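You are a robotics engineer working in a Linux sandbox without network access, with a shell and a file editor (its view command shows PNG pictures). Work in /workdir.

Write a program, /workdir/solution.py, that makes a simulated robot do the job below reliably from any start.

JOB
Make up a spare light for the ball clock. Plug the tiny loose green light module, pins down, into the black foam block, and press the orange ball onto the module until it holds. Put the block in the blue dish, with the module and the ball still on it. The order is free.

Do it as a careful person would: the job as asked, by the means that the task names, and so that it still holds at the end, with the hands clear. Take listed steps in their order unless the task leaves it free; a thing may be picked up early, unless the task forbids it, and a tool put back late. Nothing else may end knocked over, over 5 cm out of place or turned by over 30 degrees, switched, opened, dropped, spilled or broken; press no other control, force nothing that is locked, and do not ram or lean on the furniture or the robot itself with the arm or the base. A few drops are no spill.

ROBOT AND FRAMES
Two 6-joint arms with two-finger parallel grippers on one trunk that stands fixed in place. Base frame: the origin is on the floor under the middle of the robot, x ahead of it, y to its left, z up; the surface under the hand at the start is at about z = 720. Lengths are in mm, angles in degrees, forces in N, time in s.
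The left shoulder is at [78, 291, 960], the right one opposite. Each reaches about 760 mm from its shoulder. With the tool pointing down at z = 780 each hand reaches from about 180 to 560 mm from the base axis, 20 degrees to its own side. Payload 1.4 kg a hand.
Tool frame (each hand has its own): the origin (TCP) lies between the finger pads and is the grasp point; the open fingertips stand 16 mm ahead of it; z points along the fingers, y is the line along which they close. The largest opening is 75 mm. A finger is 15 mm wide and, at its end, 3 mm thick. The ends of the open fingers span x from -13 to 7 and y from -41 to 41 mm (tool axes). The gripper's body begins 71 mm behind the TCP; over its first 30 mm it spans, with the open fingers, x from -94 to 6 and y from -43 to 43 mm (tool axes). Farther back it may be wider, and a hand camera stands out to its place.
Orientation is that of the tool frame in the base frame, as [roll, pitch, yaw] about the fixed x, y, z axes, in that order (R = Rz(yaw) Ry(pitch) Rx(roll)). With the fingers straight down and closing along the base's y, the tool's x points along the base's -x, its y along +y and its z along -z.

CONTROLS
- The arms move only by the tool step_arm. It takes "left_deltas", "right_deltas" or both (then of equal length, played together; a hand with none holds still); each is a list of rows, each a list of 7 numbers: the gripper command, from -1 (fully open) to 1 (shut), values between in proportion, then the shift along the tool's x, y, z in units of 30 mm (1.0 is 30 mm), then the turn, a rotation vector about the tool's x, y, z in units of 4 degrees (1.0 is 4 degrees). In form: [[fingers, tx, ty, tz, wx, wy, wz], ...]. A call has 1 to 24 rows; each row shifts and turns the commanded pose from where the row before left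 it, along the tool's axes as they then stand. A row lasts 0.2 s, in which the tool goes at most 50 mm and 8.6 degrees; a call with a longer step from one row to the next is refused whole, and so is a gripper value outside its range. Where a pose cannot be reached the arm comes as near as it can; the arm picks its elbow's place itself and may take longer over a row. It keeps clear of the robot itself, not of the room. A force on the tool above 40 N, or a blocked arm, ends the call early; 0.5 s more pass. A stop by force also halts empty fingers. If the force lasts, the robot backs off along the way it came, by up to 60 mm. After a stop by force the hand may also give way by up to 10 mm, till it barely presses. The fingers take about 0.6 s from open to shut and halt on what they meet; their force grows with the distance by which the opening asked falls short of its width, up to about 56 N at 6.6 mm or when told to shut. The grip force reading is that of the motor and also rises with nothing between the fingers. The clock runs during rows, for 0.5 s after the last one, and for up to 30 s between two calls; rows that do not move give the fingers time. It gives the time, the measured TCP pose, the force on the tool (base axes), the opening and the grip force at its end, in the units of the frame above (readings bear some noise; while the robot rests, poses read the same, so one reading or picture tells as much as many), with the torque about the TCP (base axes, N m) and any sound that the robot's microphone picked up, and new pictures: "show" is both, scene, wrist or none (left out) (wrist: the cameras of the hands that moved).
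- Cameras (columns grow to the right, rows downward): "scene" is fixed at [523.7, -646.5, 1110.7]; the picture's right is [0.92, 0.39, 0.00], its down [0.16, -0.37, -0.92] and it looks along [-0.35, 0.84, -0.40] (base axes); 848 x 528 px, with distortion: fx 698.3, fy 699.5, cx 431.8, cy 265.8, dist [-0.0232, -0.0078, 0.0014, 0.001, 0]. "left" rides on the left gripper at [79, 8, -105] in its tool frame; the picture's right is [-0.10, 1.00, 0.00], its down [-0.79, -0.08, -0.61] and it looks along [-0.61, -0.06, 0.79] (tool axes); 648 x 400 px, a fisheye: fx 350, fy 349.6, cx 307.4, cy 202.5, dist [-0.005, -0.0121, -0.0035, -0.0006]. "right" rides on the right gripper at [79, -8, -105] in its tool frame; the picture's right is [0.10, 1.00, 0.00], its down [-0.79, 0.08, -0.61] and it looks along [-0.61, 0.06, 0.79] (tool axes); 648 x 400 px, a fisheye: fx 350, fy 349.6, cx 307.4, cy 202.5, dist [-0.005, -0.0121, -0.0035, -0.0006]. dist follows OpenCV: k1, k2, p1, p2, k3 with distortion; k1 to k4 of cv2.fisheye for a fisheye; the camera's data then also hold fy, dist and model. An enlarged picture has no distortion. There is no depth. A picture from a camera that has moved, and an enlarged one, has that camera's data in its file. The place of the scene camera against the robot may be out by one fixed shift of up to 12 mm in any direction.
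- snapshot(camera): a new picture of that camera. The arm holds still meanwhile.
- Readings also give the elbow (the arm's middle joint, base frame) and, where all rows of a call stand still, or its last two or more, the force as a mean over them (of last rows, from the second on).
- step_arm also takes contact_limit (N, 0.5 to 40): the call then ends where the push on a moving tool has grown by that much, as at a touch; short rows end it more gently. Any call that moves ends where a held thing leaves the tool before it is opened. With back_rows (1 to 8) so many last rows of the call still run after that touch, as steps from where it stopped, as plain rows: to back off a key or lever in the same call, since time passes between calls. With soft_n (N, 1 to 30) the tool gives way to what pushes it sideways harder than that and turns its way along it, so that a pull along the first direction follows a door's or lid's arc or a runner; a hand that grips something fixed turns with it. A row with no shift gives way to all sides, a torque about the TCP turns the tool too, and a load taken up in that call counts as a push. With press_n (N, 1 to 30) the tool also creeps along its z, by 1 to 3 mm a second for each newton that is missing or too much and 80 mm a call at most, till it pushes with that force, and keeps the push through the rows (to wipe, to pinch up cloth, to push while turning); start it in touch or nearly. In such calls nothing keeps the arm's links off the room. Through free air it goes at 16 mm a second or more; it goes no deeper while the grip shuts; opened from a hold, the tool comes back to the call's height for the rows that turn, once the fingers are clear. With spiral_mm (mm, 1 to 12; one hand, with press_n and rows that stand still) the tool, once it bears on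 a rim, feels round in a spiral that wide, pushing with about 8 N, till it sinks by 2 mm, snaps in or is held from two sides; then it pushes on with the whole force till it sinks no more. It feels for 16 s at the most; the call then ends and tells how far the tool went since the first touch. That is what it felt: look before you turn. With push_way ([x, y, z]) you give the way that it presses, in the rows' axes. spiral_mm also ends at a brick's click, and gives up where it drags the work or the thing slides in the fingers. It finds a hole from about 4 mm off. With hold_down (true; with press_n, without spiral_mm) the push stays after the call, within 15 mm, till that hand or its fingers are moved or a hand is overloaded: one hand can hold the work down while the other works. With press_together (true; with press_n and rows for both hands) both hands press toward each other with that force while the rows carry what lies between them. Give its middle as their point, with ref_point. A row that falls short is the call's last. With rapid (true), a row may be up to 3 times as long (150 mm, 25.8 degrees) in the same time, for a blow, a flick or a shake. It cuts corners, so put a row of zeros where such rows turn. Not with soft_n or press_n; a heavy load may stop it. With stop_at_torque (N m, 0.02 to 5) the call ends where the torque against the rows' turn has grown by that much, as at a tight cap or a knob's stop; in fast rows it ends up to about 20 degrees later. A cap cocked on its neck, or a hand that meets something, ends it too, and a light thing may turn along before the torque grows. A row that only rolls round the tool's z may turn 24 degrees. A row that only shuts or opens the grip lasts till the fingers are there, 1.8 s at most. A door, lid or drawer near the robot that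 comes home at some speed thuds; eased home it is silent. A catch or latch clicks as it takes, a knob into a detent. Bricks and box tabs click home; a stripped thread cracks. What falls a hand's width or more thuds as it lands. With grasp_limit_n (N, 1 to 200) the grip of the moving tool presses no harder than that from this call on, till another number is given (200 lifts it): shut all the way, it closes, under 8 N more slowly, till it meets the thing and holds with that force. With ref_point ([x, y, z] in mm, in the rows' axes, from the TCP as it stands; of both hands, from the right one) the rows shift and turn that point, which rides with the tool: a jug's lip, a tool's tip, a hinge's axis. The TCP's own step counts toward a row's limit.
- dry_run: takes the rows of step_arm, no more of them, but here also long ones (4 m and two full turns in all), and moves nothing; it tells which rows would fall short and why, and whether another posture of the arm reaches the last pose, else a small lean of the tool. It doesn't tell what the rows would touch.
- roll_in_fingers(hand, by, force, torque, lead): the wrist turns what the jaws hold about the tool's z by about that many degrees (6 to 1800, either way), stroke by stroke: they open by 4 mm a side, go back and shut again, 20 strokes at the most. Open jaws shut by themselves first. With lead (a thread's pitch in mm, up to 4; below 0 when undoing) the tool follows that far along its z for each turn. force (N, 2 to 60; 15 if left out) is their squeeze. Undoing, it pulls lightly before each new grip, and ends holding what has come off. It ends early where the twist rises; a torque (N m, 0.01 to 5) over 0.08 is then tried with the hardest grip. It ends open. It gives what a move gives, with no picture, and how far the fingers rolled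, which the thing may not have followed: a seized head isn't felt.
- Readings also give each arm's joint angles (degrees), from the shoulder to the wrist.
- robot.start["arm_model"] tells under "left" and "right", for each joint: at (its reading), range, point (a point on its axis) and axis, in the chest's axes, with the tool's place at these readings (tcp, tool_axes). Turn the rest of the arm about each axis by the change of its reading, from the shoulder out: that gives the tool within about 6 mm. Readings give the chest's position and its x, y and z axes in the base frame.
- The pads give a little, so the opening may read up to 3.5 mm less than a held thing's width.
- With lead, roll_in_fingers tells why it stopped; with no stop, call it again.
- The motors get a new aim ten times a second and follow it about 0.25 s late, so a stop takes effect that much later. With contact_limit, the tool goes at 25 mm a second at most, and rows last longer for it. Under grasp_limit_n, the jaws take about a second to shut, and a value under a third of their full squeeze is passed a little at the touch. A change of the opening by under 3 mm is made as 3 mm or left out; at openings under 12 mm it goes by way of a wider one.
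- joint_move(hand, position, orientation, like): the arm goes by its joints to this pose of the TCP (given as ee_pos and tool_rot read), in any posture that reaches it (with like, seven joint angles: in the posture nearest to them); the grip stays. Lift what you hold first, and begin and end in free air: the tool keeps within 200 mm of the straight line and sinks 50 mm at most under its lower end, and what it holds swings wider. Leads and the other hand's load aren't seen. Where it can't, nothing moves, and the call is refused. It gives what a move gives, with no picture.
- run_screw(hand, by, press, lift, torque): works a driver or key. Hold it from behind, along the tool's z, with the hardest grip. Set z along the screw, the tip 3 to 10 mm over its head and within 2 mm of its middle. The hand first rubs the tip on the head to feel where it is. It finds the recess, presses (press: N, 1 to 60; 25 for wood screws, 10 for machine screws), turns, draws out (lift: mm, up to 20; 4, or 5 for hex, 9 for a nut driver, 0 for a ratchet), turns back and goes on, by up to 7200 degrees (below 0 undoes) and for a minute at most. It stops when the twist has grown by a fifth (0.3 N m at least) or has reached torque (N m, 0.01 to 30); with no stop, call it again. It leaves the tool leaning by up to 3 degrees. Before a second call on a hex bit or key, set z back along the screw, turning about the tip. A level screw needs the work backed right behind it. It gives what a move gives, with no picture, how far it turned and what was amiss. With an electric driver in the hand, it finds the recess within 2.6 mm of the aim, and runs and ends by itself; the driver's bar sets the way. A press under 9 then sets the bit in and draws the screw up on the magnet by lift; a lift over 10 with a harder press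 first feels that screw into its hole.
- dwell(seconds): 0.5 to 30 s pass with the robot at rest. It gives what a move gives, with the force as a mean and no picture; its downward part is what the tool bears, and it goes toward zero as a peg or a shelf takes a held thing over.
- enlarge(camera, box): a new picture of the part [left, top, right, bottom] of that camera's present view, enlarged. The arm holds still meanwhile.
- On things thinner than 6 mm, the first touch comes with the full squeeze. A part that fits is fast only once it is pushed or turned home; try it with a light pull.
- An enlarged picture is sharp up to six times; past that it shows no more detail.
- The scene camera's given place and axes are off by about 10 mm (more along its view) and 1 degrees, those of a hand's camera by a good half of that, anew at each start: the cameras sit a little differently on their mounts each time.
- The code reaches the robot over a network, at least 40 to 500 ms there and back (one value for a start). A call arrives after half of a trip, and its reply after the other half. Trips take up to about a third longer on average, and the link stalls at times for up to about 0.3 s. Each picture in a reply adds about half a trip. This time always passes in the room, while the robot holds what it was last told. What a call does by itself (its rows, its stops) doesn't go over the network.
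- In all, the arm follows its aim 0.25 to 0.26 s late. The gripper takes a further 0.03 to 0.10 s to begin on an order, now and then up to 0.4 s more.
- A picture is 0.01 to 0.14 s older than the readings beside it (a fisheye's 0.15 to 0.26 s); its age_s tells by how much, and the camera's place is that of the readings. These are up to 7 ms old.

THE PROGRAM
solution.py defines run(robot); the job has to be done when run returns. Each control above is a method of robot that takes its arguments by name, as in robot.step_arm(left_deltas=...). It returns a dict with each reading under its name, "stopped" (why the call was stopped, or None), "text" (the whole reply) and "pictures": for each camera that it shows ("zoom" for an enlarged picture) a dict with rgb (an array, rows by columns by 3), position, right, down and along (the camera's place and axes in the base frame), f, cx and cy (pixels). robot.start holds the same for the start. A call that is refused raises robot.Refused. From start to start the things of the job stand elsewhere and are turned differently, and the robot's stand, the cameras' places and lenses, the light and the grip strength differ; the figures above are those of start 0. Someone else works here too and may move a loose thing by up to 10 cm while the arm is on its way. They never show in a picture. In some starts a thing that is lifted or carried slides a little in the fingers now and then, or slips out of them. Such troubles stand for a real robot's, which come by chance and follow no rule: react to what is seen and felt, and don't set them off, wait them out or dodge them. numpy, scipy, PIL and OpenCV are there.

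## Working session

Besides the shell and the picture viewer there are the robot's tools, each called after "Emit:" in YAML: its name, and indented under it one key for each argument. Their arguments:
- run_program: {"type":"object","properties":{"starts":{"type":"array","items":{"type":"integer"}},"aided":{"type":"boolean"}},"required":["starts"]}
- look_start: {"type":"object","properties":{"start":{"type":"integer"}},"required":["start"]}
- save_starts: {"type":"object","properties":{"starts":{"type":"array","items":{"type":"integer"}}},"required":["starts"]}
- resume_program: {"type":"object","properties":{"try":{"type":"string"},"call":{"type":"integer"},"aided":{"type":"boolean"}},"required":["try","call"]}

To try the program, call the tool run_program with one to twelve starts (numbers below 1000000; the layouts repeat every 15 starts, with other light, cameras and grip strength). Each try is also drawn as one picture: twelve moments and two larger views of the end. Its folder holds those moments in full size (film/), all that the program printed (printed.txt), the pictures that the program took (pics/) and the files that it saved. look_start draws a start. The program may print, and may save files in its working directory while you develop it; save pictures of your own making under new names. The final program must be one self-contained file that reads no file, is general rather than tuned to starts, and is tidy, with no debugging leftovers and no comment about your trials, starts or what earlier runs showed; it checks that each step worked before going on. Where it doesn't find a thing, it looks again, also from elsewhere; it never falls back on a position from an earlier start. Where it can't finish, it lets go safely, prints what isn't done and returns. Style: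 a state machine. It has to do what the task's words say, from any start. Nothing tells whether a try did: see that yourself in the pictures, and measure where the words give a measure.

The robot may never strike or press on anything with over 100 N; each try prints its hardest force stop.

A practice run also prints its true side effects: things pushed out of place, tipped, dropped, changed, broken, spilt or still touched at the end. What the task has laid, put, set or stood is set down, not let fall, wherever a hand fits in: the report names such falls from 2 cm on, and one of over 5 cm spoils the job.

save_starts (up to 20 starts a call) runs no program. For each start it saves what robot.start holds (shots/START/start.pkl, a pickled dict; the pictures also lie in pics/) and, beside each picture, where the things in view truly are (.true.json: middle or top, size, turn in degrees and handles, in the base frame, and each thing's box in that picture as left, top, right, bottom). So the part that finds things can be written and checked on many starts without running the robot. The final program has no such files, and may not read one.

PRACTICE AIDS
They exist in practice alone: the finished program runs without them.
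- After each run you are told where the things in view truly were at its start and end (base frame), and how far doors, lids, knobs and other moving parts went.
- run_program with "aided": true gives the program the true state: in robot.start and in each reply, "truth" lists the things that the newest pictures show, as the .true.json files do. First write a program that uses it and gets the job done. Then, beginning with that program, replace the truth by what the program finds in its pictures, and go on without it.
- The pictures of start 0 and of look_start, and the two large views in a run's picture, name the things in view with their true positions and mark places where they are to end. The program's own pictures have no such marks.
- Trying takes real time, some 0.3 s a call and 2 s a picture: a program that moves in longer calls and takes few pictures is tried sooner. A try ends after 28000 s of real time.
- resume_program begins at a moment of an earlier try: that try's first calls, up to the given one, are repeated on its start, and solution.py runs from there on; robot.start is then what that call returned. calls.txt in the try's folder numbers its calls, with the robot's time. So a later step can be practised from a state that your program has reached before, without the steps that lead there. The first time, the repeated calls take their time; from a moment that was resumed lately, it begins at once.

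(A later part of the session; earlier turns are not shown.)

View /workdir/dev/m_scene.png

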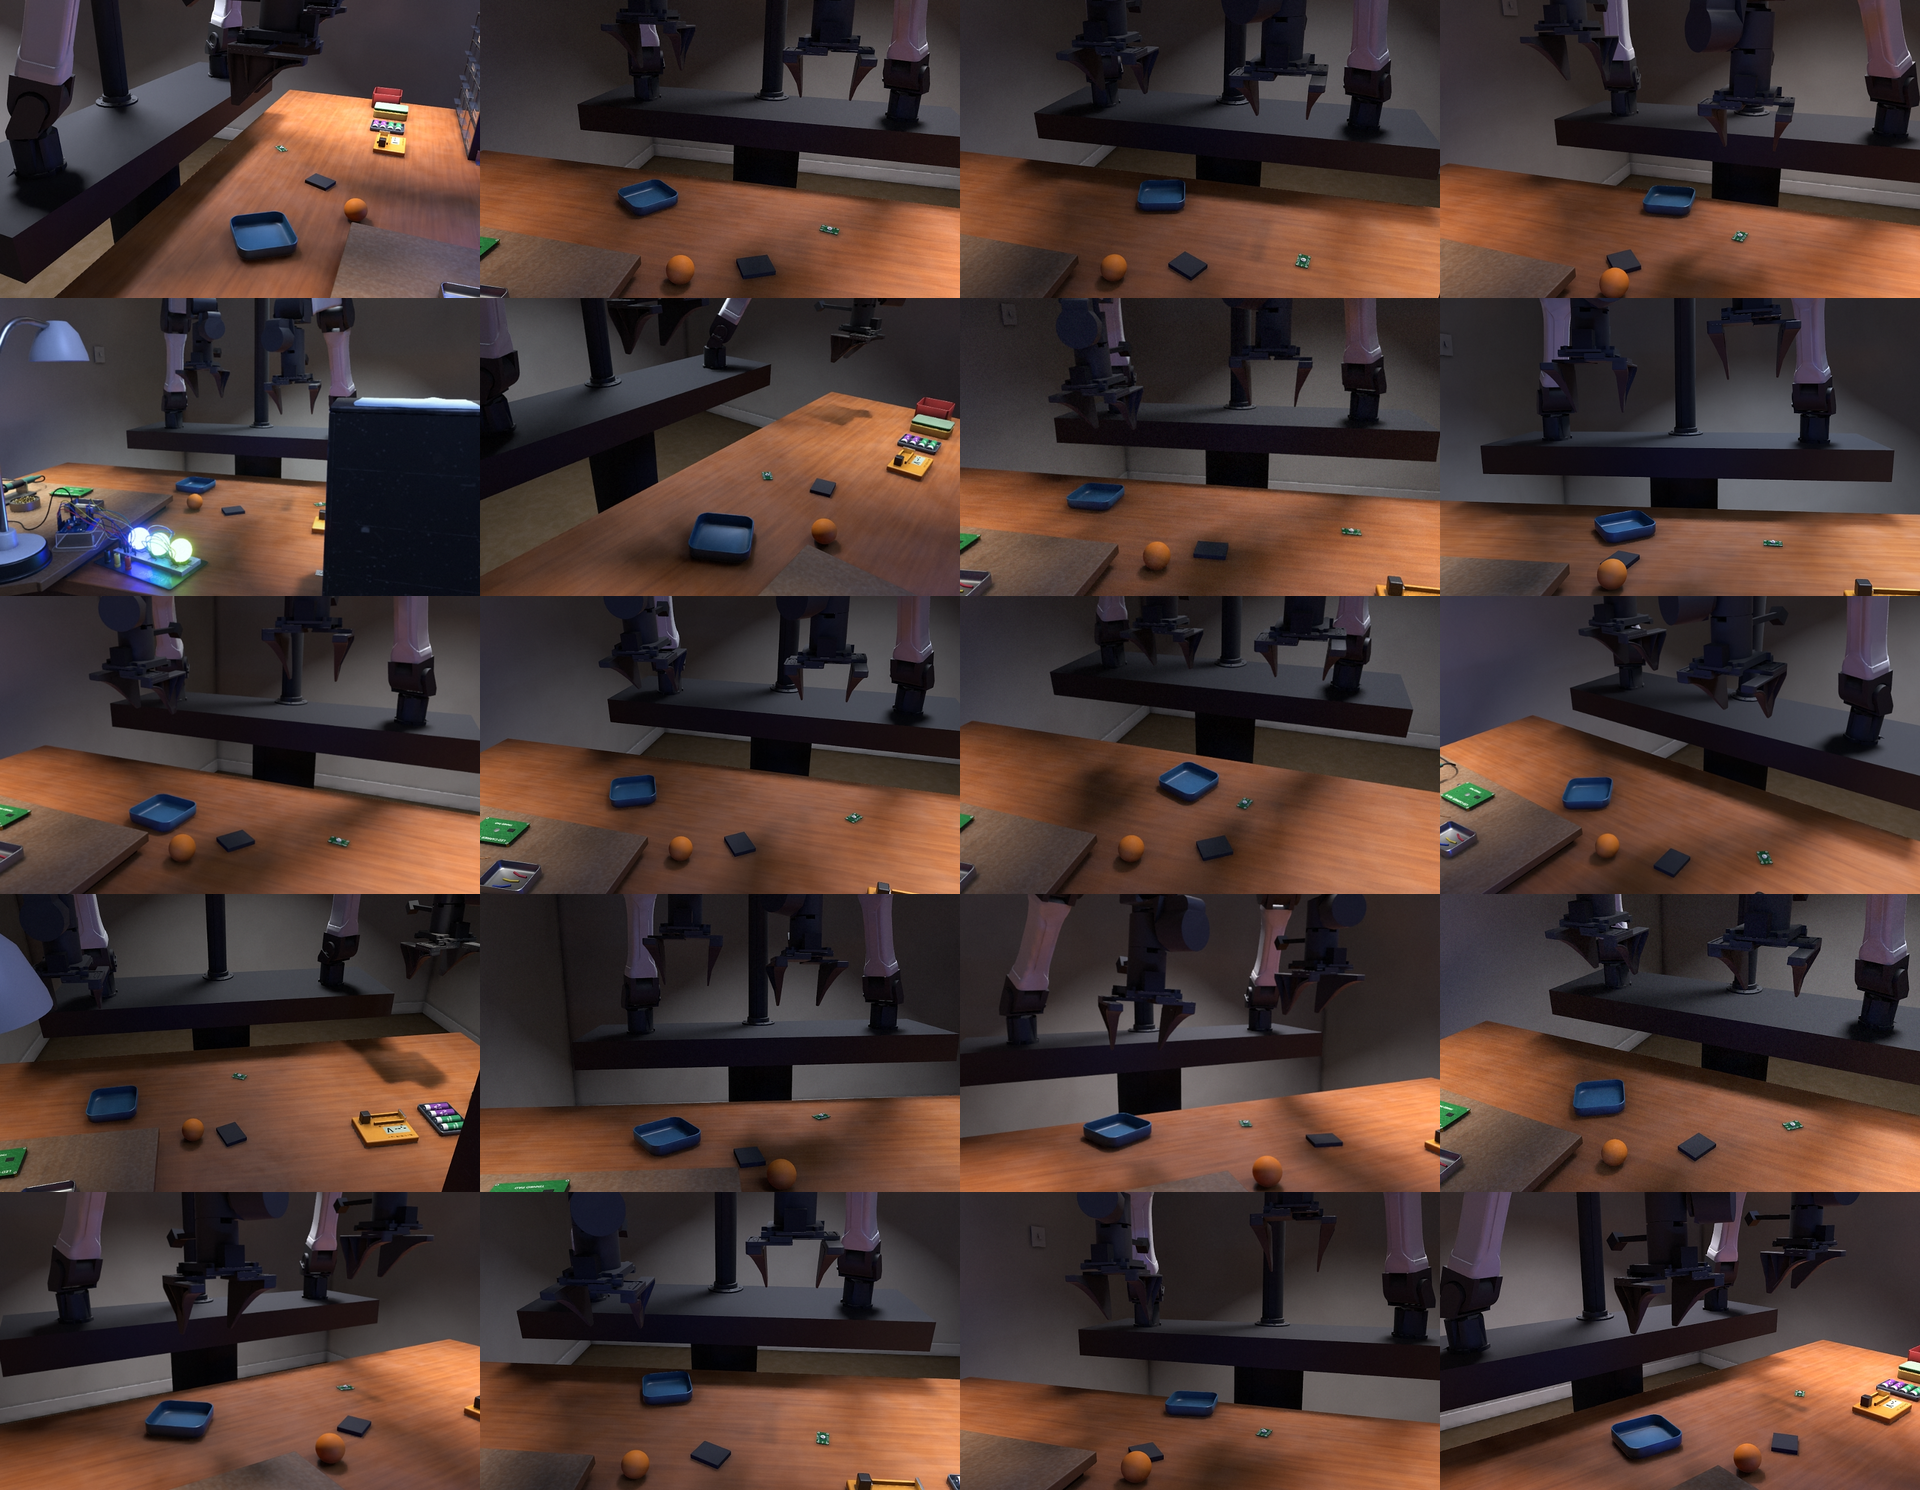

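View /workdir/dev/m_left.png

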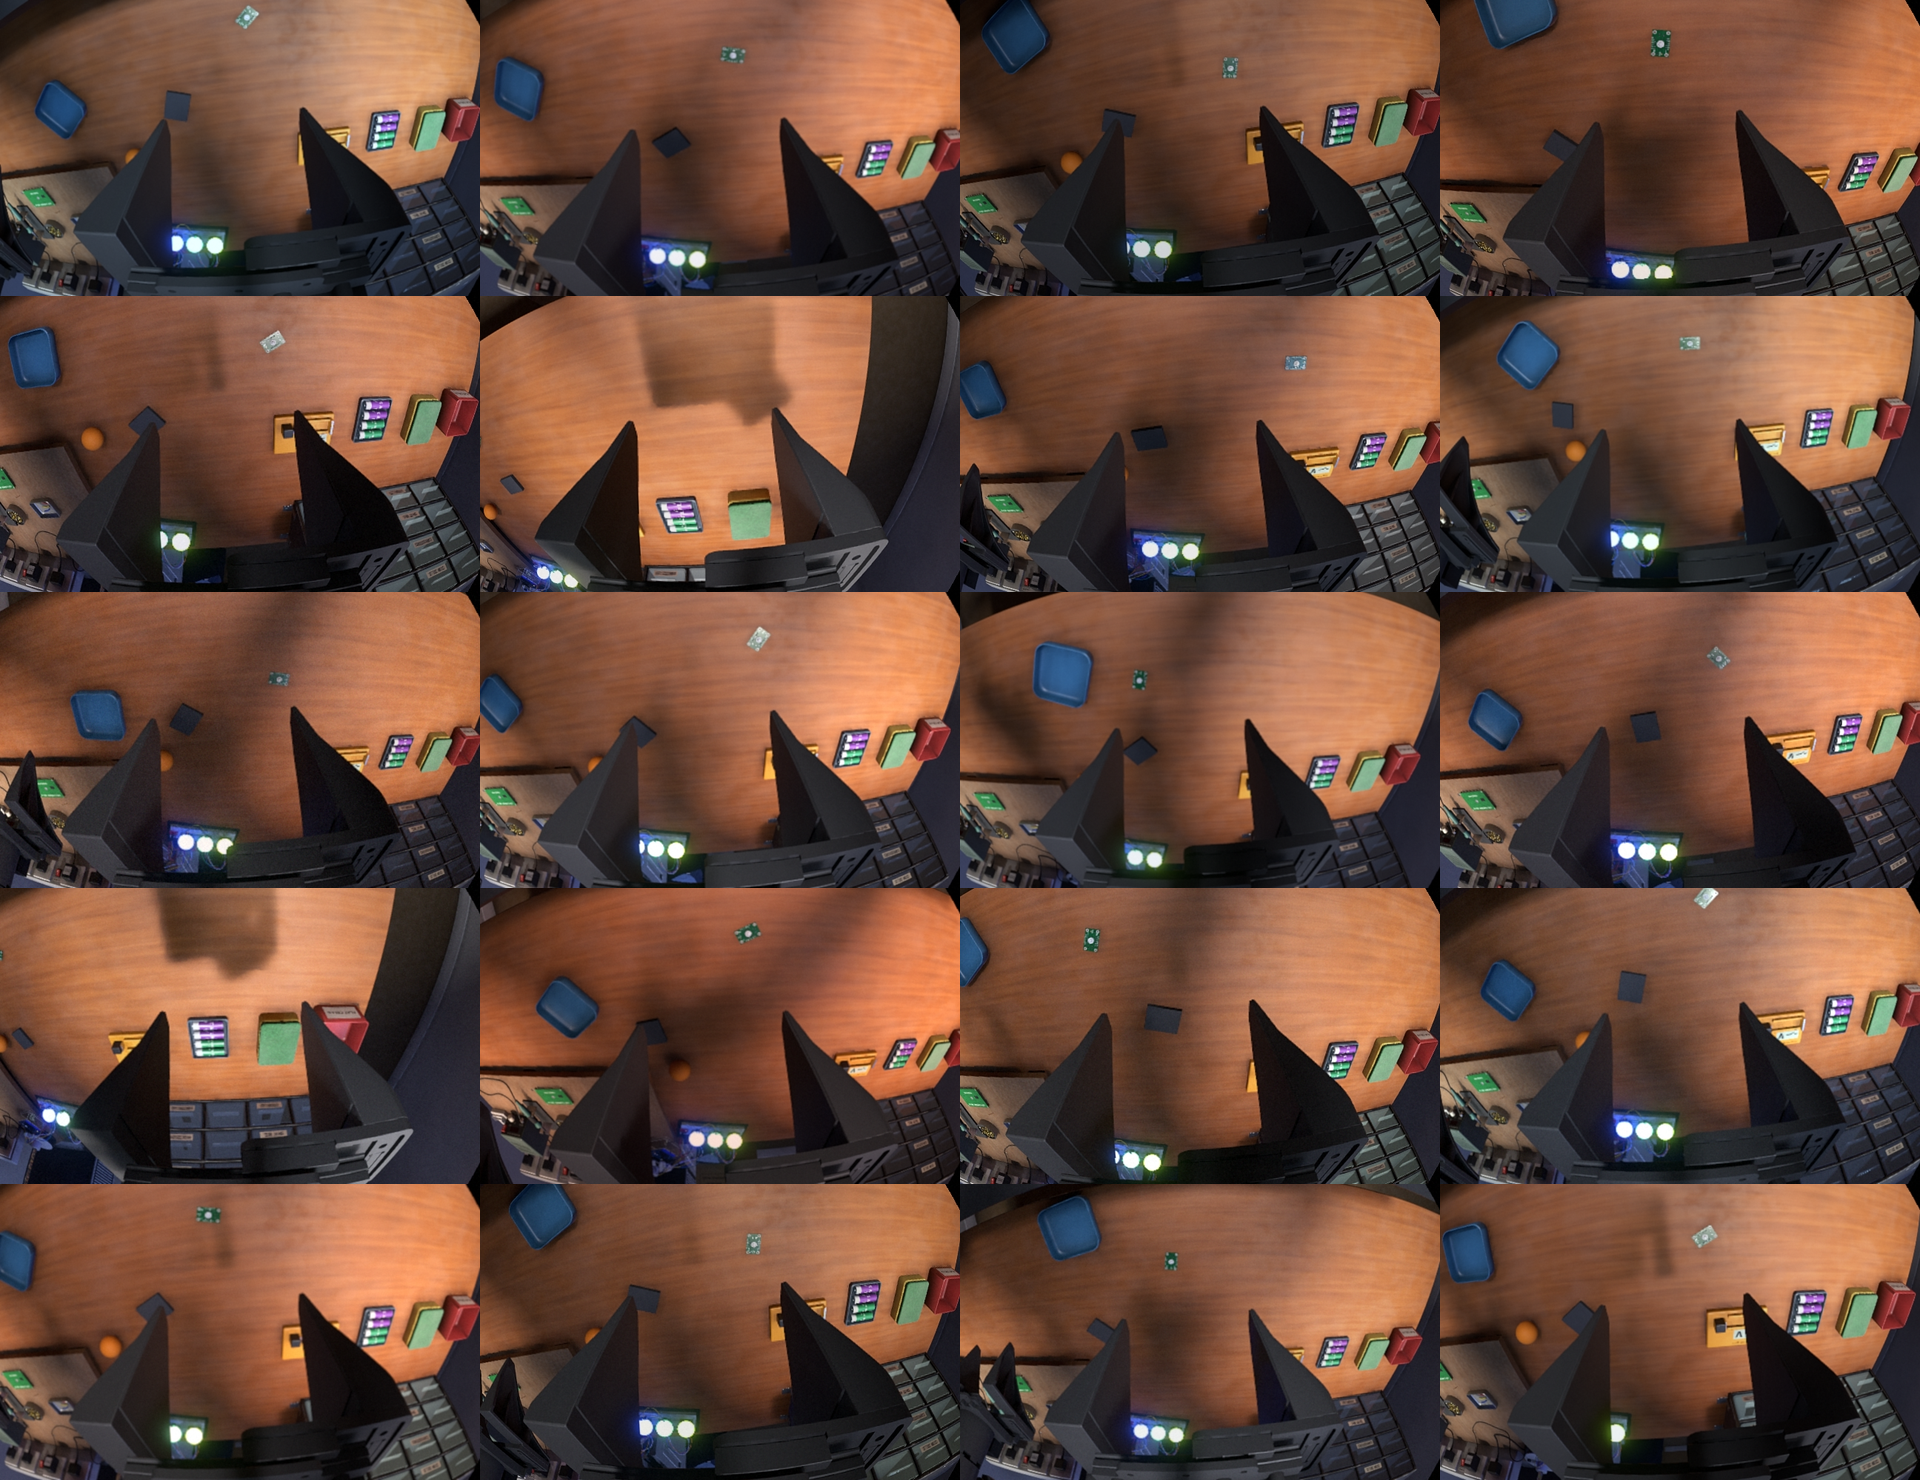

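```bash
cd /workdir; cat > solution.py <<'EOF'
import numpy as np, cv2
from scipy.spatial.transform import Rotation as Rot

def pose(r,h):
    return np.array(r[h+'_ee_pos'],float), Rot.from_euler('xyz',r[h+'_tool_rot'],degrees=True).as_matrix()
def down(yaw):
    return Rot.from_euler('xyz',[180,0,180+yaw],degrees=True).as_matrix()
def rows_between(p0,R0,p1,R1,g,step=25,ang=6):
    rv=Rot.from_matrix(R0.T@R1).as_rotvec()
    n=int(max(1,np.ceil(np.linalg.norm(p1-p0)/step),np.ceil(np.degrees(np.linalg.norm(rv))/ang)))
    rows=[];R=R0
    for i in range(n):
        d=R.T@(p1-p0)/n
        rows.append([g,*(d/30),*(np.degrees(rv)/n/4)])
        R=R@Rot.from_rotvec(rv/n).as_matrix()
    return [[float(x) for x in r] for r in rows]
def run(robot):
    r=robot.start
    T={o['name']:o for o in (r['truth'] if isinstance(r['truth'],list) else r['truth']['things'])}
    print(type(r['truth']), list(T))
    print(T['ping pong ball'])
    sc=r['pictures']['scene']
    def proj(P,c):
        d=np.array(P)-c['position']; x,y,z=d@c['right'],d@c['down'],d@c['along']
        if c.get('model')=='fisheye':
            rr=np.hypot(x,y); th=np.arctan2(rr,z); return c['cx']+c['f']*th*x/rr, c['cy']+c['f']*th*y/rr
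        return c['cx']+c['f']*x/z,c['cy']+c['f']*y/z
    for n in ['light module from the foam block','black foam block','ping pong ball']:
        u,v=proj(T[n]['centre'],sc)
        z=robot.enlarge(camera='scene',box=[int(u-60),int(v-40),int(u+60),int(v+40)])
        print(z['text']); print({k:(v if k!='rgb' else v.shape) for k,v in z['pictures']['zoom'].items()})
    h='left'
    p,R=pose(r,h)
    def go(p1,R1,g=-1,**k):
        nonlocal p,R
        p1=np.array(p1,float)
        rr=robot.step_arm(left_deltas=rows_between(p,R,p1,R1,g),**k)
        p,R=p1,R1
        q,Q=pose(rr,h)
        print('t',rr['time'],'cmd',p.round(1),'err',(q-p).round(1),'rot',np.degrees(Rot.from_matrix(Q@R.T).as_rotvec()).round(1),'F',rr['left_wrist_force'],rr['left_width'],rr['stopped'])
        return rr
    m=np.array(T['light module from the foam block']['centre'])
    rr=go(m+[0,0,120],down(0),show='both'); print(rr['text']); print(rr.keys())
    rr=go(p,R)
    rr=go(p,R)
    rr=go(m+[0,0,60],down(-46),show='both')
    rr=go(m+[0,0,35],down(-46),show='both')
    u,v=proj(m,rr['pictures']['left'])
    z=robot.enlarge(camera='left',box=[int(u-90),int(v-60),int(u+90),int(v+60)])
    print({k:(v if k!='rgb' else v.shape) for k,v in z['pictures']['zoom'].items()})
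    u,v=proj(m+[0,0,30],sc)
    z=robot.enlarge(camera='scene',box=[int(u-90),int(v-60),int(u+90),int(v+60)])
    rr=go(m+[0,0,50],R,g=0,show='both')
    rr=go(p,R,g=0.5,show='wrist')
    rr=go(p,R,g=1,show='both')
    z=robot.enlarge(camera='scene',box=[int(u-90),int(v-70),int(u+90),int(v+50)])
    for d in [[1,0,0]]*4+[[-1,0,0]]*6+[[0,1,0]]*4+[[0,-1,0]]*6+[[0,0,1]]*4+[[0,0,-1]]*8:
        go(p+np.array(d)*1.5,R,g=1)
    f=np.array(T['black foam block']['centre'])
    go(p+[0,0,40],R)
    rr=go(f+[0,0,50],down(-21),show='both')
    u,v=proj(f,rr['pictures']['left'])
    z=robot.enlarge(camera='left',box=[int(u-120),max(0,int(v-80)),int(u+120),int(v+80)])
    b=np.array(T['ping pong ball']['centre'])
    go(p+[0,0,50],R)
    rr=go(b+[0,0,70],down(-40),show='both')
    u,v=proj(b,rr['pictures']['left'])
    z=robot.enlarge(camera='left',box=[int(u-120),max(0,int(v-80)),int(u+120),int(v+80)])
    print(robot.dry_run(left_deltas=[[-1,-3,0,1,0,0,0],[-1,-1,0,0,0,0,0],[-1,-1,0,0,0,0,0]]))
EOF
```

```text
(no output)
```

Emit:
run_program:
  starts: [15]
  aided: true

```text
start 15: the program ran to its end; ended at 56 s after 53 calls; force stops 0; side effects: none; picture: runs/002_start15/film.png
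truly, at the start (base frame, mm): black foam block middle [396.0, 63.0, 724.0], turned -21.0 degrees; light module from the foam block middle [271.0, 194.0, 724.0], turned 134.0 degrees; blue dish middle [351.0, -160.0, 731.0], turned -145.0 degrees; ping pong ball middle [480.0, -40.0, 740.0], turned -90.0 degrees; tester contact slider middle [497.0, 279.0, 745.0], slid to -0.0 (shut 0.0, open 12.0); cell tester middle [515.0, 310.0, 733.0], turned -90.0 degrees; green carrier board middle [545.0, -355.0, 757.0], turned -86.0 degrees; sleeve offcut middle [622.0, -240.0, 757.0], turned -98.0 degrees; offcut tin middle [635.0, -245.0, 761.0], turned -84.0 degrees; alkaline cell middle [468.0, 440.0, 729.0], turned -90.0 degrees; alkaline cell middle [488.0, 440.0, 729.0], turned -90.0 degrees; small cell tray middle [500.0, 440.0, 726.0], turned -90.0 degrees; rechargeable cell middle [508.0, 440.0, 729.0], turned -90.0 degrees
truly, at the end (base frame, mm): black foam block middle [396.0, 63.0, 724.0], turned -21.0 degrees; light module from the foam block middle [271.0, 194.0, 724.0], turned 134.0 degrees; blue dish middle [351.0, -160.0, 731.0], turned -145.0 degrees; ping pong ball middle [480.0, -40.0, 740.0], turned -90.0 degrees; tester contact slider middle [497.0, 279.0, 745.0], slid to -0.0 (shut 0.0, open 12.0); ping pong ball middle [742.0, -39.0, 755.0], turned -104.0 degrees; red timekeeper module middle [732.0, -71.0, 734.0], turned -104.0 degrees; ping pong ball middle [753.0, 8.0, 755.0], turned -104.0 degrees; sleeve offcut middle [622.0, -240.0, 757.0], turned -98.0 degrees; clock breadboard middle [765.0, -4.0, 726.0], turned -104.0 degrees; offcut tin middle [635.0, -245.0, 761.0], turned -84.0 degrees; cell tester middle [515.0, 310.0, 733.0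], turned -90.0 degrees; black jumper wire middle [758.0, -83.0, 775.0]; white jumper wire middle [796.0, 34.0, 776.0]; purple jumper wire middle [797.0, 31.0, 775.0]; green jumper wire middle [797.0, 23.0, 772.0]
truly, parts that move: tester contact slider slides from 0 (shut) to 12 (open) mm: -0 at the start, -0 to -0 on the way, -0 at the end
h': [{'name': 'black foam block', 'centre': [396.0, 63.0, 724.0], 'size': [50.0, 40.0, 8.0], 'yaw': -21.0, 'tilt': 0, 'foot_top_z': [720.0, 728.0]}, {'name': 'light module from the foam block', 'centre': [271.0, 194.0, 724.0], 'size': [31.0, 20.0, 8.0], 'yaw': 134.0, 'tilt': 0, 'foot_top_z': [720.0, 728.0]}, {'name': 'blue dish', 'centre': [351.0, -160.0, 731.0], 'size': [95.0, 95.0, 22.0], 'yaw': -145.0, 'tilt': 0, 'foot_top_z': [720.0, 742.0]}, {'name': 'ping pong ball', 'centre': [480.0, -40.0, 740.0], 'size': [40.0, 40.0, 40.0], 'yaw': -90.0, 'tilt': 0, 'foot_top_z': [720.0, 760.0]}, {'name': 'tester contact slider', 'centre': [497.0, 279.0, 745.0], 'handles': [[497.0, 270.0, 748.0]], 'moves': 'slides', 'axis': [0.0, 1.0, 0.0], 'now': -0.0, 'shut_open': [0.0, 12.0]}, {'name': 'ping pong ball', 'centre': [742.0, -39.0, 755.0], 'size': [40.0, 40.0, 40.0], 'yaw': -104.0, 'tilt': 0, 'foot_top_z': [735.0, 775.0]}, {'name': 'red timekeeper module', 'centre': [732.0, -71.0, 734.0], 'size': [21.0, 20.0, 5.0], 'yaw': -104.0, 'tilt': 0, 'foot_top_z': [732.0, 736.0]}, {'name': 'ping pong ball', 'centre': [753.0, 8.0, 755.0], 'size': [40.0, 40.0, 40.0], 'yaw': -104.0, 'tilt': 0, 'foot_top_z': [735.0, 775.0]}, {'name': 'sleeve offcut', 'centre': [622.0, -240.0, 757.0], 'size': [26.0, 5.0, 3.0], 'yaw': -98.0, 'tilt': 0, 'foot_top_z': [755.0, 758.0]}, {'name': 'clock breadboard', 'centre': [765.0, -4.0, 726.0], 'size': [184.0, 108.0, 12.0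], 'yaw': -104.0, 'tilt': 0, 'foot_top_z': [720.0, 731.0]}, {'name': 'cell tester', 'centre': [515.0, 310.0, 733.0], 'size': [100.0, 72.0, 27.0], 'yaw': -90.0, 'tilt': 0, 'foot_top_z': [720.0, 747.0]}, {'name': 'offcut tin', 'centre': [635.0, -245.0, 761.0], 'size': [75.0, 55.0, 16.0], 'yaw': -84.0, 'tilt': 0, 'foot_top_z': [753.0, 769.0]}, {'name': 'ping pong ball', 'centre': [765.0, 58.0, 755.0], 'size': [40.0, 40.0, 40.0], 'yaw': -104.0, 'tilt': 0, 'foot_top_z': [735.0, 775.0]}, {'name': 'black jumper wire', 'centre': [758.0, -83.0, 775.0], 'corners': [[766.0, -57.0, 775.0], [759.0, -54.0, 748.0], [747.0, -110.0, 770.0], [757.0, -108.0, 791.0]], 'top_z': 798.0}, {'name': 'white jumper wire', 'centre': [796.0, 34.0, 776.0], 'corners': [[807.0, 54.0, 789.0], [786.0, 52.0, 747.0], [775.0, 7.0, 747.0], [787.0, 11.0, 767.0]], 'top_z': 801.0}, {'name': 'purple jumper wire', 'centre': [797.0, 31.0, 775.0], 'corners': [[808.0, 52.0, 784.0], [786.0, 54.0, 747.0], [774.0, 5.0, 747.0], [796.0, 8.0, 781.0]], 'top_z': 798.0}], 'pictures': {}}
```

```bash
cd /workdir/runs/002_start15; ls . pics film; cut -c1-420 printed.txt; head -20 calls.txt | cut -c1-200
```

```text
.:
calls.txt
film
film.png
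pics
printed.txt
solution.py

film:
00_0s.png
01_3s.png
02_9s.png
03_12s.png
04_15s.png
05_21s.png
06_32s.png
07_38s.png
08_44s.png
09_49s.png
10_55s.png
11_56s.png

pics:
000_left.json
000_left.png
000_right.json
000_right.png
000_scene.json
000_scene.png
001_zoom.json
001_zoom.png
002_zoom.json
002_zoom.png
003_zoom.json
003_zoom.png
004_left.json
004_left.png
004_scene.json
004_scene.png
007_left.json
007_left.png
007_scene.json
007_scene.png
008_left.json
008_left.png
008_scene.json
008_scene.png
009_zoom.json
009_zoom.png
010_zoom.json
010_zoom.png
011_left.json
011_left.png
011_scene.json
011_scene.png
012_left.json
012_left.png
013_left.json
013_left.png
013_scene.json
013_scene.png
014_zoom.json
014_zoom.png
054_left.json
054_left.png
054_scene.json
054_scene.png
055_zoom.json
055_zoom.png
057_left.json
057_left.png
057_scene.json
057_scene.png
058_zoom.json
058_zoom.png
<class 'list'> ['black foam block', 'light module from the foam block', 'blue dish', 'ping pong ball', 'tester contact slider', 'cell tester', 'green carrier board', 'sleeve offcut', 'offcut tin', 'alkaline cell', 'small cell tray', 'rechargeable cell']
{'name': 'ping pong ball', 'centre': [480.0, -40.0, 740.0], 'size': [40.0, 40.0, 40.0], 'yaw': -90.0, 'tilt': 0, 'foot_top_z': [720.0, 760.0]}
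6.56 times; it has an f, cx and cy of its own
{'position': array([ 879.8,  254.2, 1149.8]), 'right': array([-0.4054,  0.9142,  0.    ]), 'down': array([ 0.3843,  0.1704, -0.9073]), 'along': array([-0.8294, -0.3678, -0.4204]), 'f': 4578.8, 'cx': -819.0, 'cy': -655.9, 'age_s': 0.09, 'rgb': (527, 848, 3)}
6.58 times; it has an f, cx and cy of its own
{'position': array([ 879.8,  254.2, 1149.8]), 'right': array([-0.4054,  0.9142,  0.    ]), 'down': array([ 0.3843,  0.1704, -0.9073]), 'along': array([-0.8294, -0.3678, -0.4204]), 'f': 4593.1, 'cx': 278.0, 'cy': -914.4, 'age_s': 0.082, 'rgb': (527, 848, 3)}
6.54 times; it has an f, cx and cy of its own
{'position': array([ 879.8,  254.2, 1149.8]), 'right': array([-0.4054,  0.9142,  0.    ]), 'down': array([ 0.3843,  0.1704, -0.9073]), 'along': array([-0.8294, -0.3678, -0.4204]), 'f': 4569.2, 'cx': 1230.8, 'cy': -988.5, 'age_s': 0.073, 'rgb': (527, 848, 3)}
t 3.5 cmd [271. 194. 844.] err [ 1.4 -1.4  2.9] rot [-0.3 -0.7  0.1] F [2.3, -1.3, 0.5] 74.9 None
time: 3.5
left_ee_pos: [272.4, 192.6, 846.9]
left_tool_rot: [-179.7, 0.7, -179.9]
left_wrist_force: [2.3, -1.3, 0.5]
left_moment: [0.02, 0.06, 0.04]
left_width: 74.9
left_gripper_force: 0.2
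left_joint angles: [22.7, 8.9, 0.0, 126.8, 43.7, 90.0, 22.7]
left_elbow: [116.2, 276.9, 1221.0]
right_ee_pos: [312.5, -120.2, 990.9]
right_tool_rot: [-179.9, 0.5, -179.9]
right_wrist_force: [-0.1, 0.1, 0.0]
right_moment: [0.02, -0.01, 0.02]
right_width: 74.9
right_gripper_force: 0.1
right_joint angles: [31.4, 16.1, 0.0, 83.5, 80.0, 90.3, 31.3]
right_elbow: [140.0, -250.8, 1214.0]
left joints allow a turn about the tool's z of: [150.0, -100.0]
chest position: [-0.0, 0.1, 959.9]
chest axes: [[1.0, 0.0, 0.0], [0.0, 1.0, 0.0], [0.0, 0.0, 1.0]]
dict_keys(['stopped', 'text', 'time', 'left_ee_pos', 'left_tool_rot', 'left_wrist_force', 'left_moment', 'left_width', 'left_gripper_force', 'left_joint angles', 'left_elbow', 'right_ee_pos', 'right_tool_rot', 'right_wrist_force', 'right_moment', 'right_width', 'right_gripper_force', 'right_joint angles', 'right_elbow', "left joints allow a turn about the tool's z of", 'chest position', 'chest axes', 'truth', 'pictur
t 4.8 cmd [271. 194. 844.] err [ 1.3 -1.   2.8] rot [-0.3 -0.6  0.1] F [0.7, -0.9, 0.7] 74.9 None
t 5.8 cmd [271. 194. 844.] err [ 1.2 -1.   2.8] rot [-0.3 -0.6  0.1] F [0.9, -1.8, 0.9] 74.9 None
t 8.2 cmd [271. 194. 784.] err [ 2.  -1.2  2. ] rot [-0.1 -0.4  0.4] F [-0.1, 0.3, 1.8] 74.9 None
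t 9.4 cmd [271. 194. 759.] err [ 1.8 -0.8  1.8] rot [-0.  -0.3  0.3] F [-0.4, -0.2, 1.2] 74.9 None
{'position': array([223.2, 254.7, 864.8]), 'right': array([0.78  , 0.6257, 0.0035]), 'down': array([ 0.4919, -0.6168,  0.6145]), 'along': array([ 0.3866, -0.4776, -0.7889]), 'f': 1183.0, 'cx': 336.5, 'cy': 528.1, 'age_s': 0.26, 'rgb': (648, 648, 3)}
t 12.1 cmd [271. 194. 774.] err [-1.9  0.7 -3.1] rot [0.1 0.1 0.2] F [1.9, -1.0, -1.9] 38.0 None
t 13.6 cmd [271. 194. 774.] err [-4.   1.9 -2.6] rot [0.5 0.6 0.2] F [-0.2, 0.4, -1.1] 19.1 None
t 15.0 cmd [271. 194. 774.] err [-3.6  1.5 -2.6] rot [0.4 0.6 0.3] F [1.6, 0.6, -1.2] 0.0 None
t 16.9 cmd [272.5 194.  774. ] err [-4.2  1.5 -2.6] rot [0.4 0.5 0.3] F [-0.4, 0.3, 0.1] 0.0 None
t 17.9 cmd [274. 194. 774.] err [-3.4  0.6 -1.3] rot [0.3 0.3 0.3] F [-0.7, 0.4, -2.6] 0.0 None
t 18.9 cmd [275.5 194.  774. ] err [-2.5 -0.1 -0.7] rot [ 0.1 -0.   0.4] F [-2.3, 1.3, 0.4] 0.0 None
t 19.8 cmd [277. 194. 774.] err [-0.6 -1.6  0.3] rot [-0.1 -0.4  0.1] F [-3.1, 0.7, 1.8] 0.0 None
t 20.8 cmd [275.5 194.  774. ] err [ 1.1 -1.5  0.3] rot [-0.1 -0.4  0.1] F [-2.1, -0.2, 1.7] 0.0 None
t 21.8 cmd [274. 194. 774.] err [ 1.5 -1.5  0.1] rot [-0.1 -0.4  0. ] F [1.7, -0.7, -0.1] 0.0 None
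t 22.8 cmd [272.5 194.  774. ] err [ 0.7 -0.8 -0.6] rot [ 0.1 -0.1 -0.1] F [1.6, -0.3, 1.2] 0.0 None
t 23.8 cmd [271. 194. 774.] err [-0.4  0.9 -1.4] rot [ 0.3  0.3 -0.1] F [2.0, -1.2, -1.0] 0.0 None
t 24.8 cmd [269.5 194.  774. ] err [ 0.6  0.5 -1.4] rot [ 0.3  0.3 -0.1] F [2.6, 0.1, -1.7] 0.0 None
t 25.8 cmd [268. 194. 774.] err [ 0.8  0.8 -1.1] rot [ 0.4  0.3 -0.1] F [3.4, -1.1, -3.1] 0.0 None
t 26.8 cmd [268.  195.5 774. ] err [ 0.3  0.7 -1.4] rot [ 0.4  0.3 -0. ] F [3.7, -2.6, -2.6] 0.0 None
t 27.8 cmd [268. 197. 774.] err [ 0.4 -0.7 -1.3] rot [ 0.4  0.3 -0. ] F [2.0, -1.8, -1.9] 0.0 None
t 28.8 cmd [268.  198.5 774. ] err [-0.1 -1.  -1.3] rot [ 0.4  0.3 -0. ] F [3.3, -2.8, -1.5] 0.0 None
t 29.7 cmd [268. 200. 774.] err [-0.3 -0.5 -1.7] rot [0.4 0.5 0. ] F [3.3, -1.8, -2.4] 0.0 None
t 30.7 cmd [268.  198.5 774. ] err [-0.7  0.4 -1.5] rot [ 0.4  0.5 -0.2] F [-0.1, 0.2, -1.4] 0.0 None
t 31.8 cmd [268. 197. 774.] err [-1.1  1.1 -1.6] rot [ 0.4  0.5 -0.1] F [0.8, 1.6, -1.1] 0.0 None
t 32.8 cmd [268.  195.5 774. ] err [-1.7  1.4 -1.6] rot [ 0.4  0.5 -0.2] F [-1.4, 0.6, -0.3] 0.0 None
t 33.8 cmd [268. 194. 774.] err [-1.1  1.2 -1.1] rot [ 0.3  0.3 -0.2] F [-0.7, 1.5, -1.4] 0.0 None
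t 34.8 cmd [268.  192.5 774. ] err [-1.3  2.4 -1.3] rot [ 0.3  0.3 -0.2] F [-1.9, 0.6, -0.8] 0.0 None
t 35.7 cmd [268. 191. 774.] err [-0.7  2.  -0.8] rot [ 0.1  0.1 -0.2] F [-3.1, 2.1, 0.0] 0.0 None
t 36.8 cmd [268.  191.  775.5] err [-1.3  2.  -1.7] rot [ 0.3  0.3 -0.2] F [-1.1, -0.1, -1.3] 0.0 None
t 37.7 cmd [268. 191. 777.] err [-0.9  1.5 -2.4] rot [ 0.4  0.3 -0.2] F [-1.4, 0.7, -1.5] 0.0 None
t 38.7 cmd [268.  191.  778.5] err [-2.1  1.3 -3.7] rot [ 0.4  0.6 -0.2] F [3.6, -0.8, -3.4] 0.0 None
t 39.7 cmd [268. 191. 780.] err [-2.6  1.9 -3.4] rot [ 0.5  0.6 -0.2] F [0.2, 1.5, -2.4] 0.0 None
t 40.7 cmd [268.  191.  778.5] err [-2.2  1.6 -2.2] rot [ 0.4  0.6 -0.2] F [0.9, 0.4, -1.2] 0.0 None
t 41.7 cmd [268. 191. 777.] err [-1.   1.3 -1. ] rot [ 0.3  0.3 -0.1] F [0.1, -1.0, -0.1] 0.0 None
t 42.7 cmd [268.  191.  775.5] err [-0.1  0.5  0.1] rot [ 0.1 -0.  -0.1] F [1.3, 0.3, 0.9] 0.0 None
t 43.7 cmd [268. 191. 774.] err [ 0.9 -0.4  1.4] rot [-0.1 -0.2 -0.2] F [-0.1, -0.3, 1.0] 0.0 None
t 44.7 cmd [268.  191.  772.5] err [ 1.5 -0.4  2.3] rot [-0.1 -0.4 -0.1] F [0.3, 0.7, 2.2] 0.0 None
t 45.7 cmd [268. 191. 771.] err [ 1.5 -0.4  1.9] rot [-0.  -0.3 -0.1] F [-0.9, -0.3, 1.5] 0.0 None
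t 46.7 cmd [268.  191.  769.5] err [ 1.7 -0.7  1.4] rot [-0.1 -0.2 -0.1] F [-0.8, 0.2, 1.1] 0.0 None
t 47.7 cmd [268. 191. 768.] err [ 2.2 -0.7  1.9] rot [-0.1 -0.4 -0.1] F [-0.4, 0.7, 1.3] 0.0 None
t 48.9 cmd [268. 191. 808.] err [-2.2  1.5 -2.8] rot [0.4 0.7 0. ] F [-1.5, -0.1, -2.5] 74.6 None
t 51.5 cmd [396.  63. 774.] err [2.6 1.2 3.2] rot [-0.3 -0.6 -0.1] F [1.8, 0.3, -0.5] 74.6 None
t 53.5 cmd [396.  63. 824.] err [-2.8  2.7 -7.5] rot [ 0.5  0.8 -0.1] F [0.5, -0.4, -1.2] 74.6 None
t 55.0 cmd [480. -40. 810.] err [-32.6  43.3  12.5] rot [-1.  -1.2  8.6] F [-5.8, 4.1, 0.9] 74.6 None
{'stopped': None, 'text': 'left hand would fall short: row 1, 2, 3 (row 1: joint 4 at its end (1 is at the shoulder); short by 94.0 mm and 0.0 degrees; no clear posture reaches the last pose from here)', 'left hand would fall short': 'row 1, 2, 3 (row 1: joint 4 at its end (1 is at the shoulder); short by 94.0 mm and 0.0 degrees; no clear posture reaches the last pose from here)', 'truth': [{'name': 'black foam block
1 0.2 s enlarge
2 0.7 s enlarge
3 1.1 s enlarge
4 3.5 s step_arm
5 4.8 s step_arm
6 5.8 s step_arm
7 8.2 s step_arm
8 9.4 s step_arm
9 10.0 s enlarge
10 10.5 s enlarge
11 12.1 s step_arm
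12 13.6 s step_arm
13 15.0 s step_arm
14 15.6 s enlarge
15 16.9 s step_arm
16 17.9 s step_arm
17 18.9 s step_arm
18 19.8 s step_arm
19 20.8 s step_arm
20 21.8 s step_arm
```

```bash
cd /workdir; cat > dev/mont.py <<'EOF'
import sys
from PIL import Image, ImageDraw
out,cols,w=sys.argv[1],int(sys.argv[2]),int(sys.argv[3])
fs=sys.argv[4:]
ims=[Image.open(f).convert('RGB') for f in fs]
h=int(w*0.625) if any(i.size[0]!=i.size[1] for i in ims) else w
M=Image.new('RGB',(w*cols,h*((len(ims)+cols-1)//cols)))
for i,(im,f) in enumerate(zip(ims,fs)):
    s=min(w/im.size[0],h/im.size[1])
    im=im.resize((int(im.size[0]*s),int(im.size[1]*s)),Image.LANCZOS)
    p=f.split('/')
    ImageDraw.Draw(im).text((3,3),(p[-3][-10:]+' ' if len(p)>2 else '')+p[-1],fill=(255,255,0))
    M.paste(im,((i%cols)*w,(i//cols)*h))
M.save(out)
EOF
cd runs/002_start15/pics; python3 /workdir/dev/mont.py /workdir/dev/a.png 3 640 001_zoom.png 002_zoom.png 003_zoom.png 008_left.png 009_zoom.png 010_zoom.png 011_left.png 013_left.png 014_zoom.png 054_left.png 055_zoom.png 058_zoom.png
```

```text
(no output)
```

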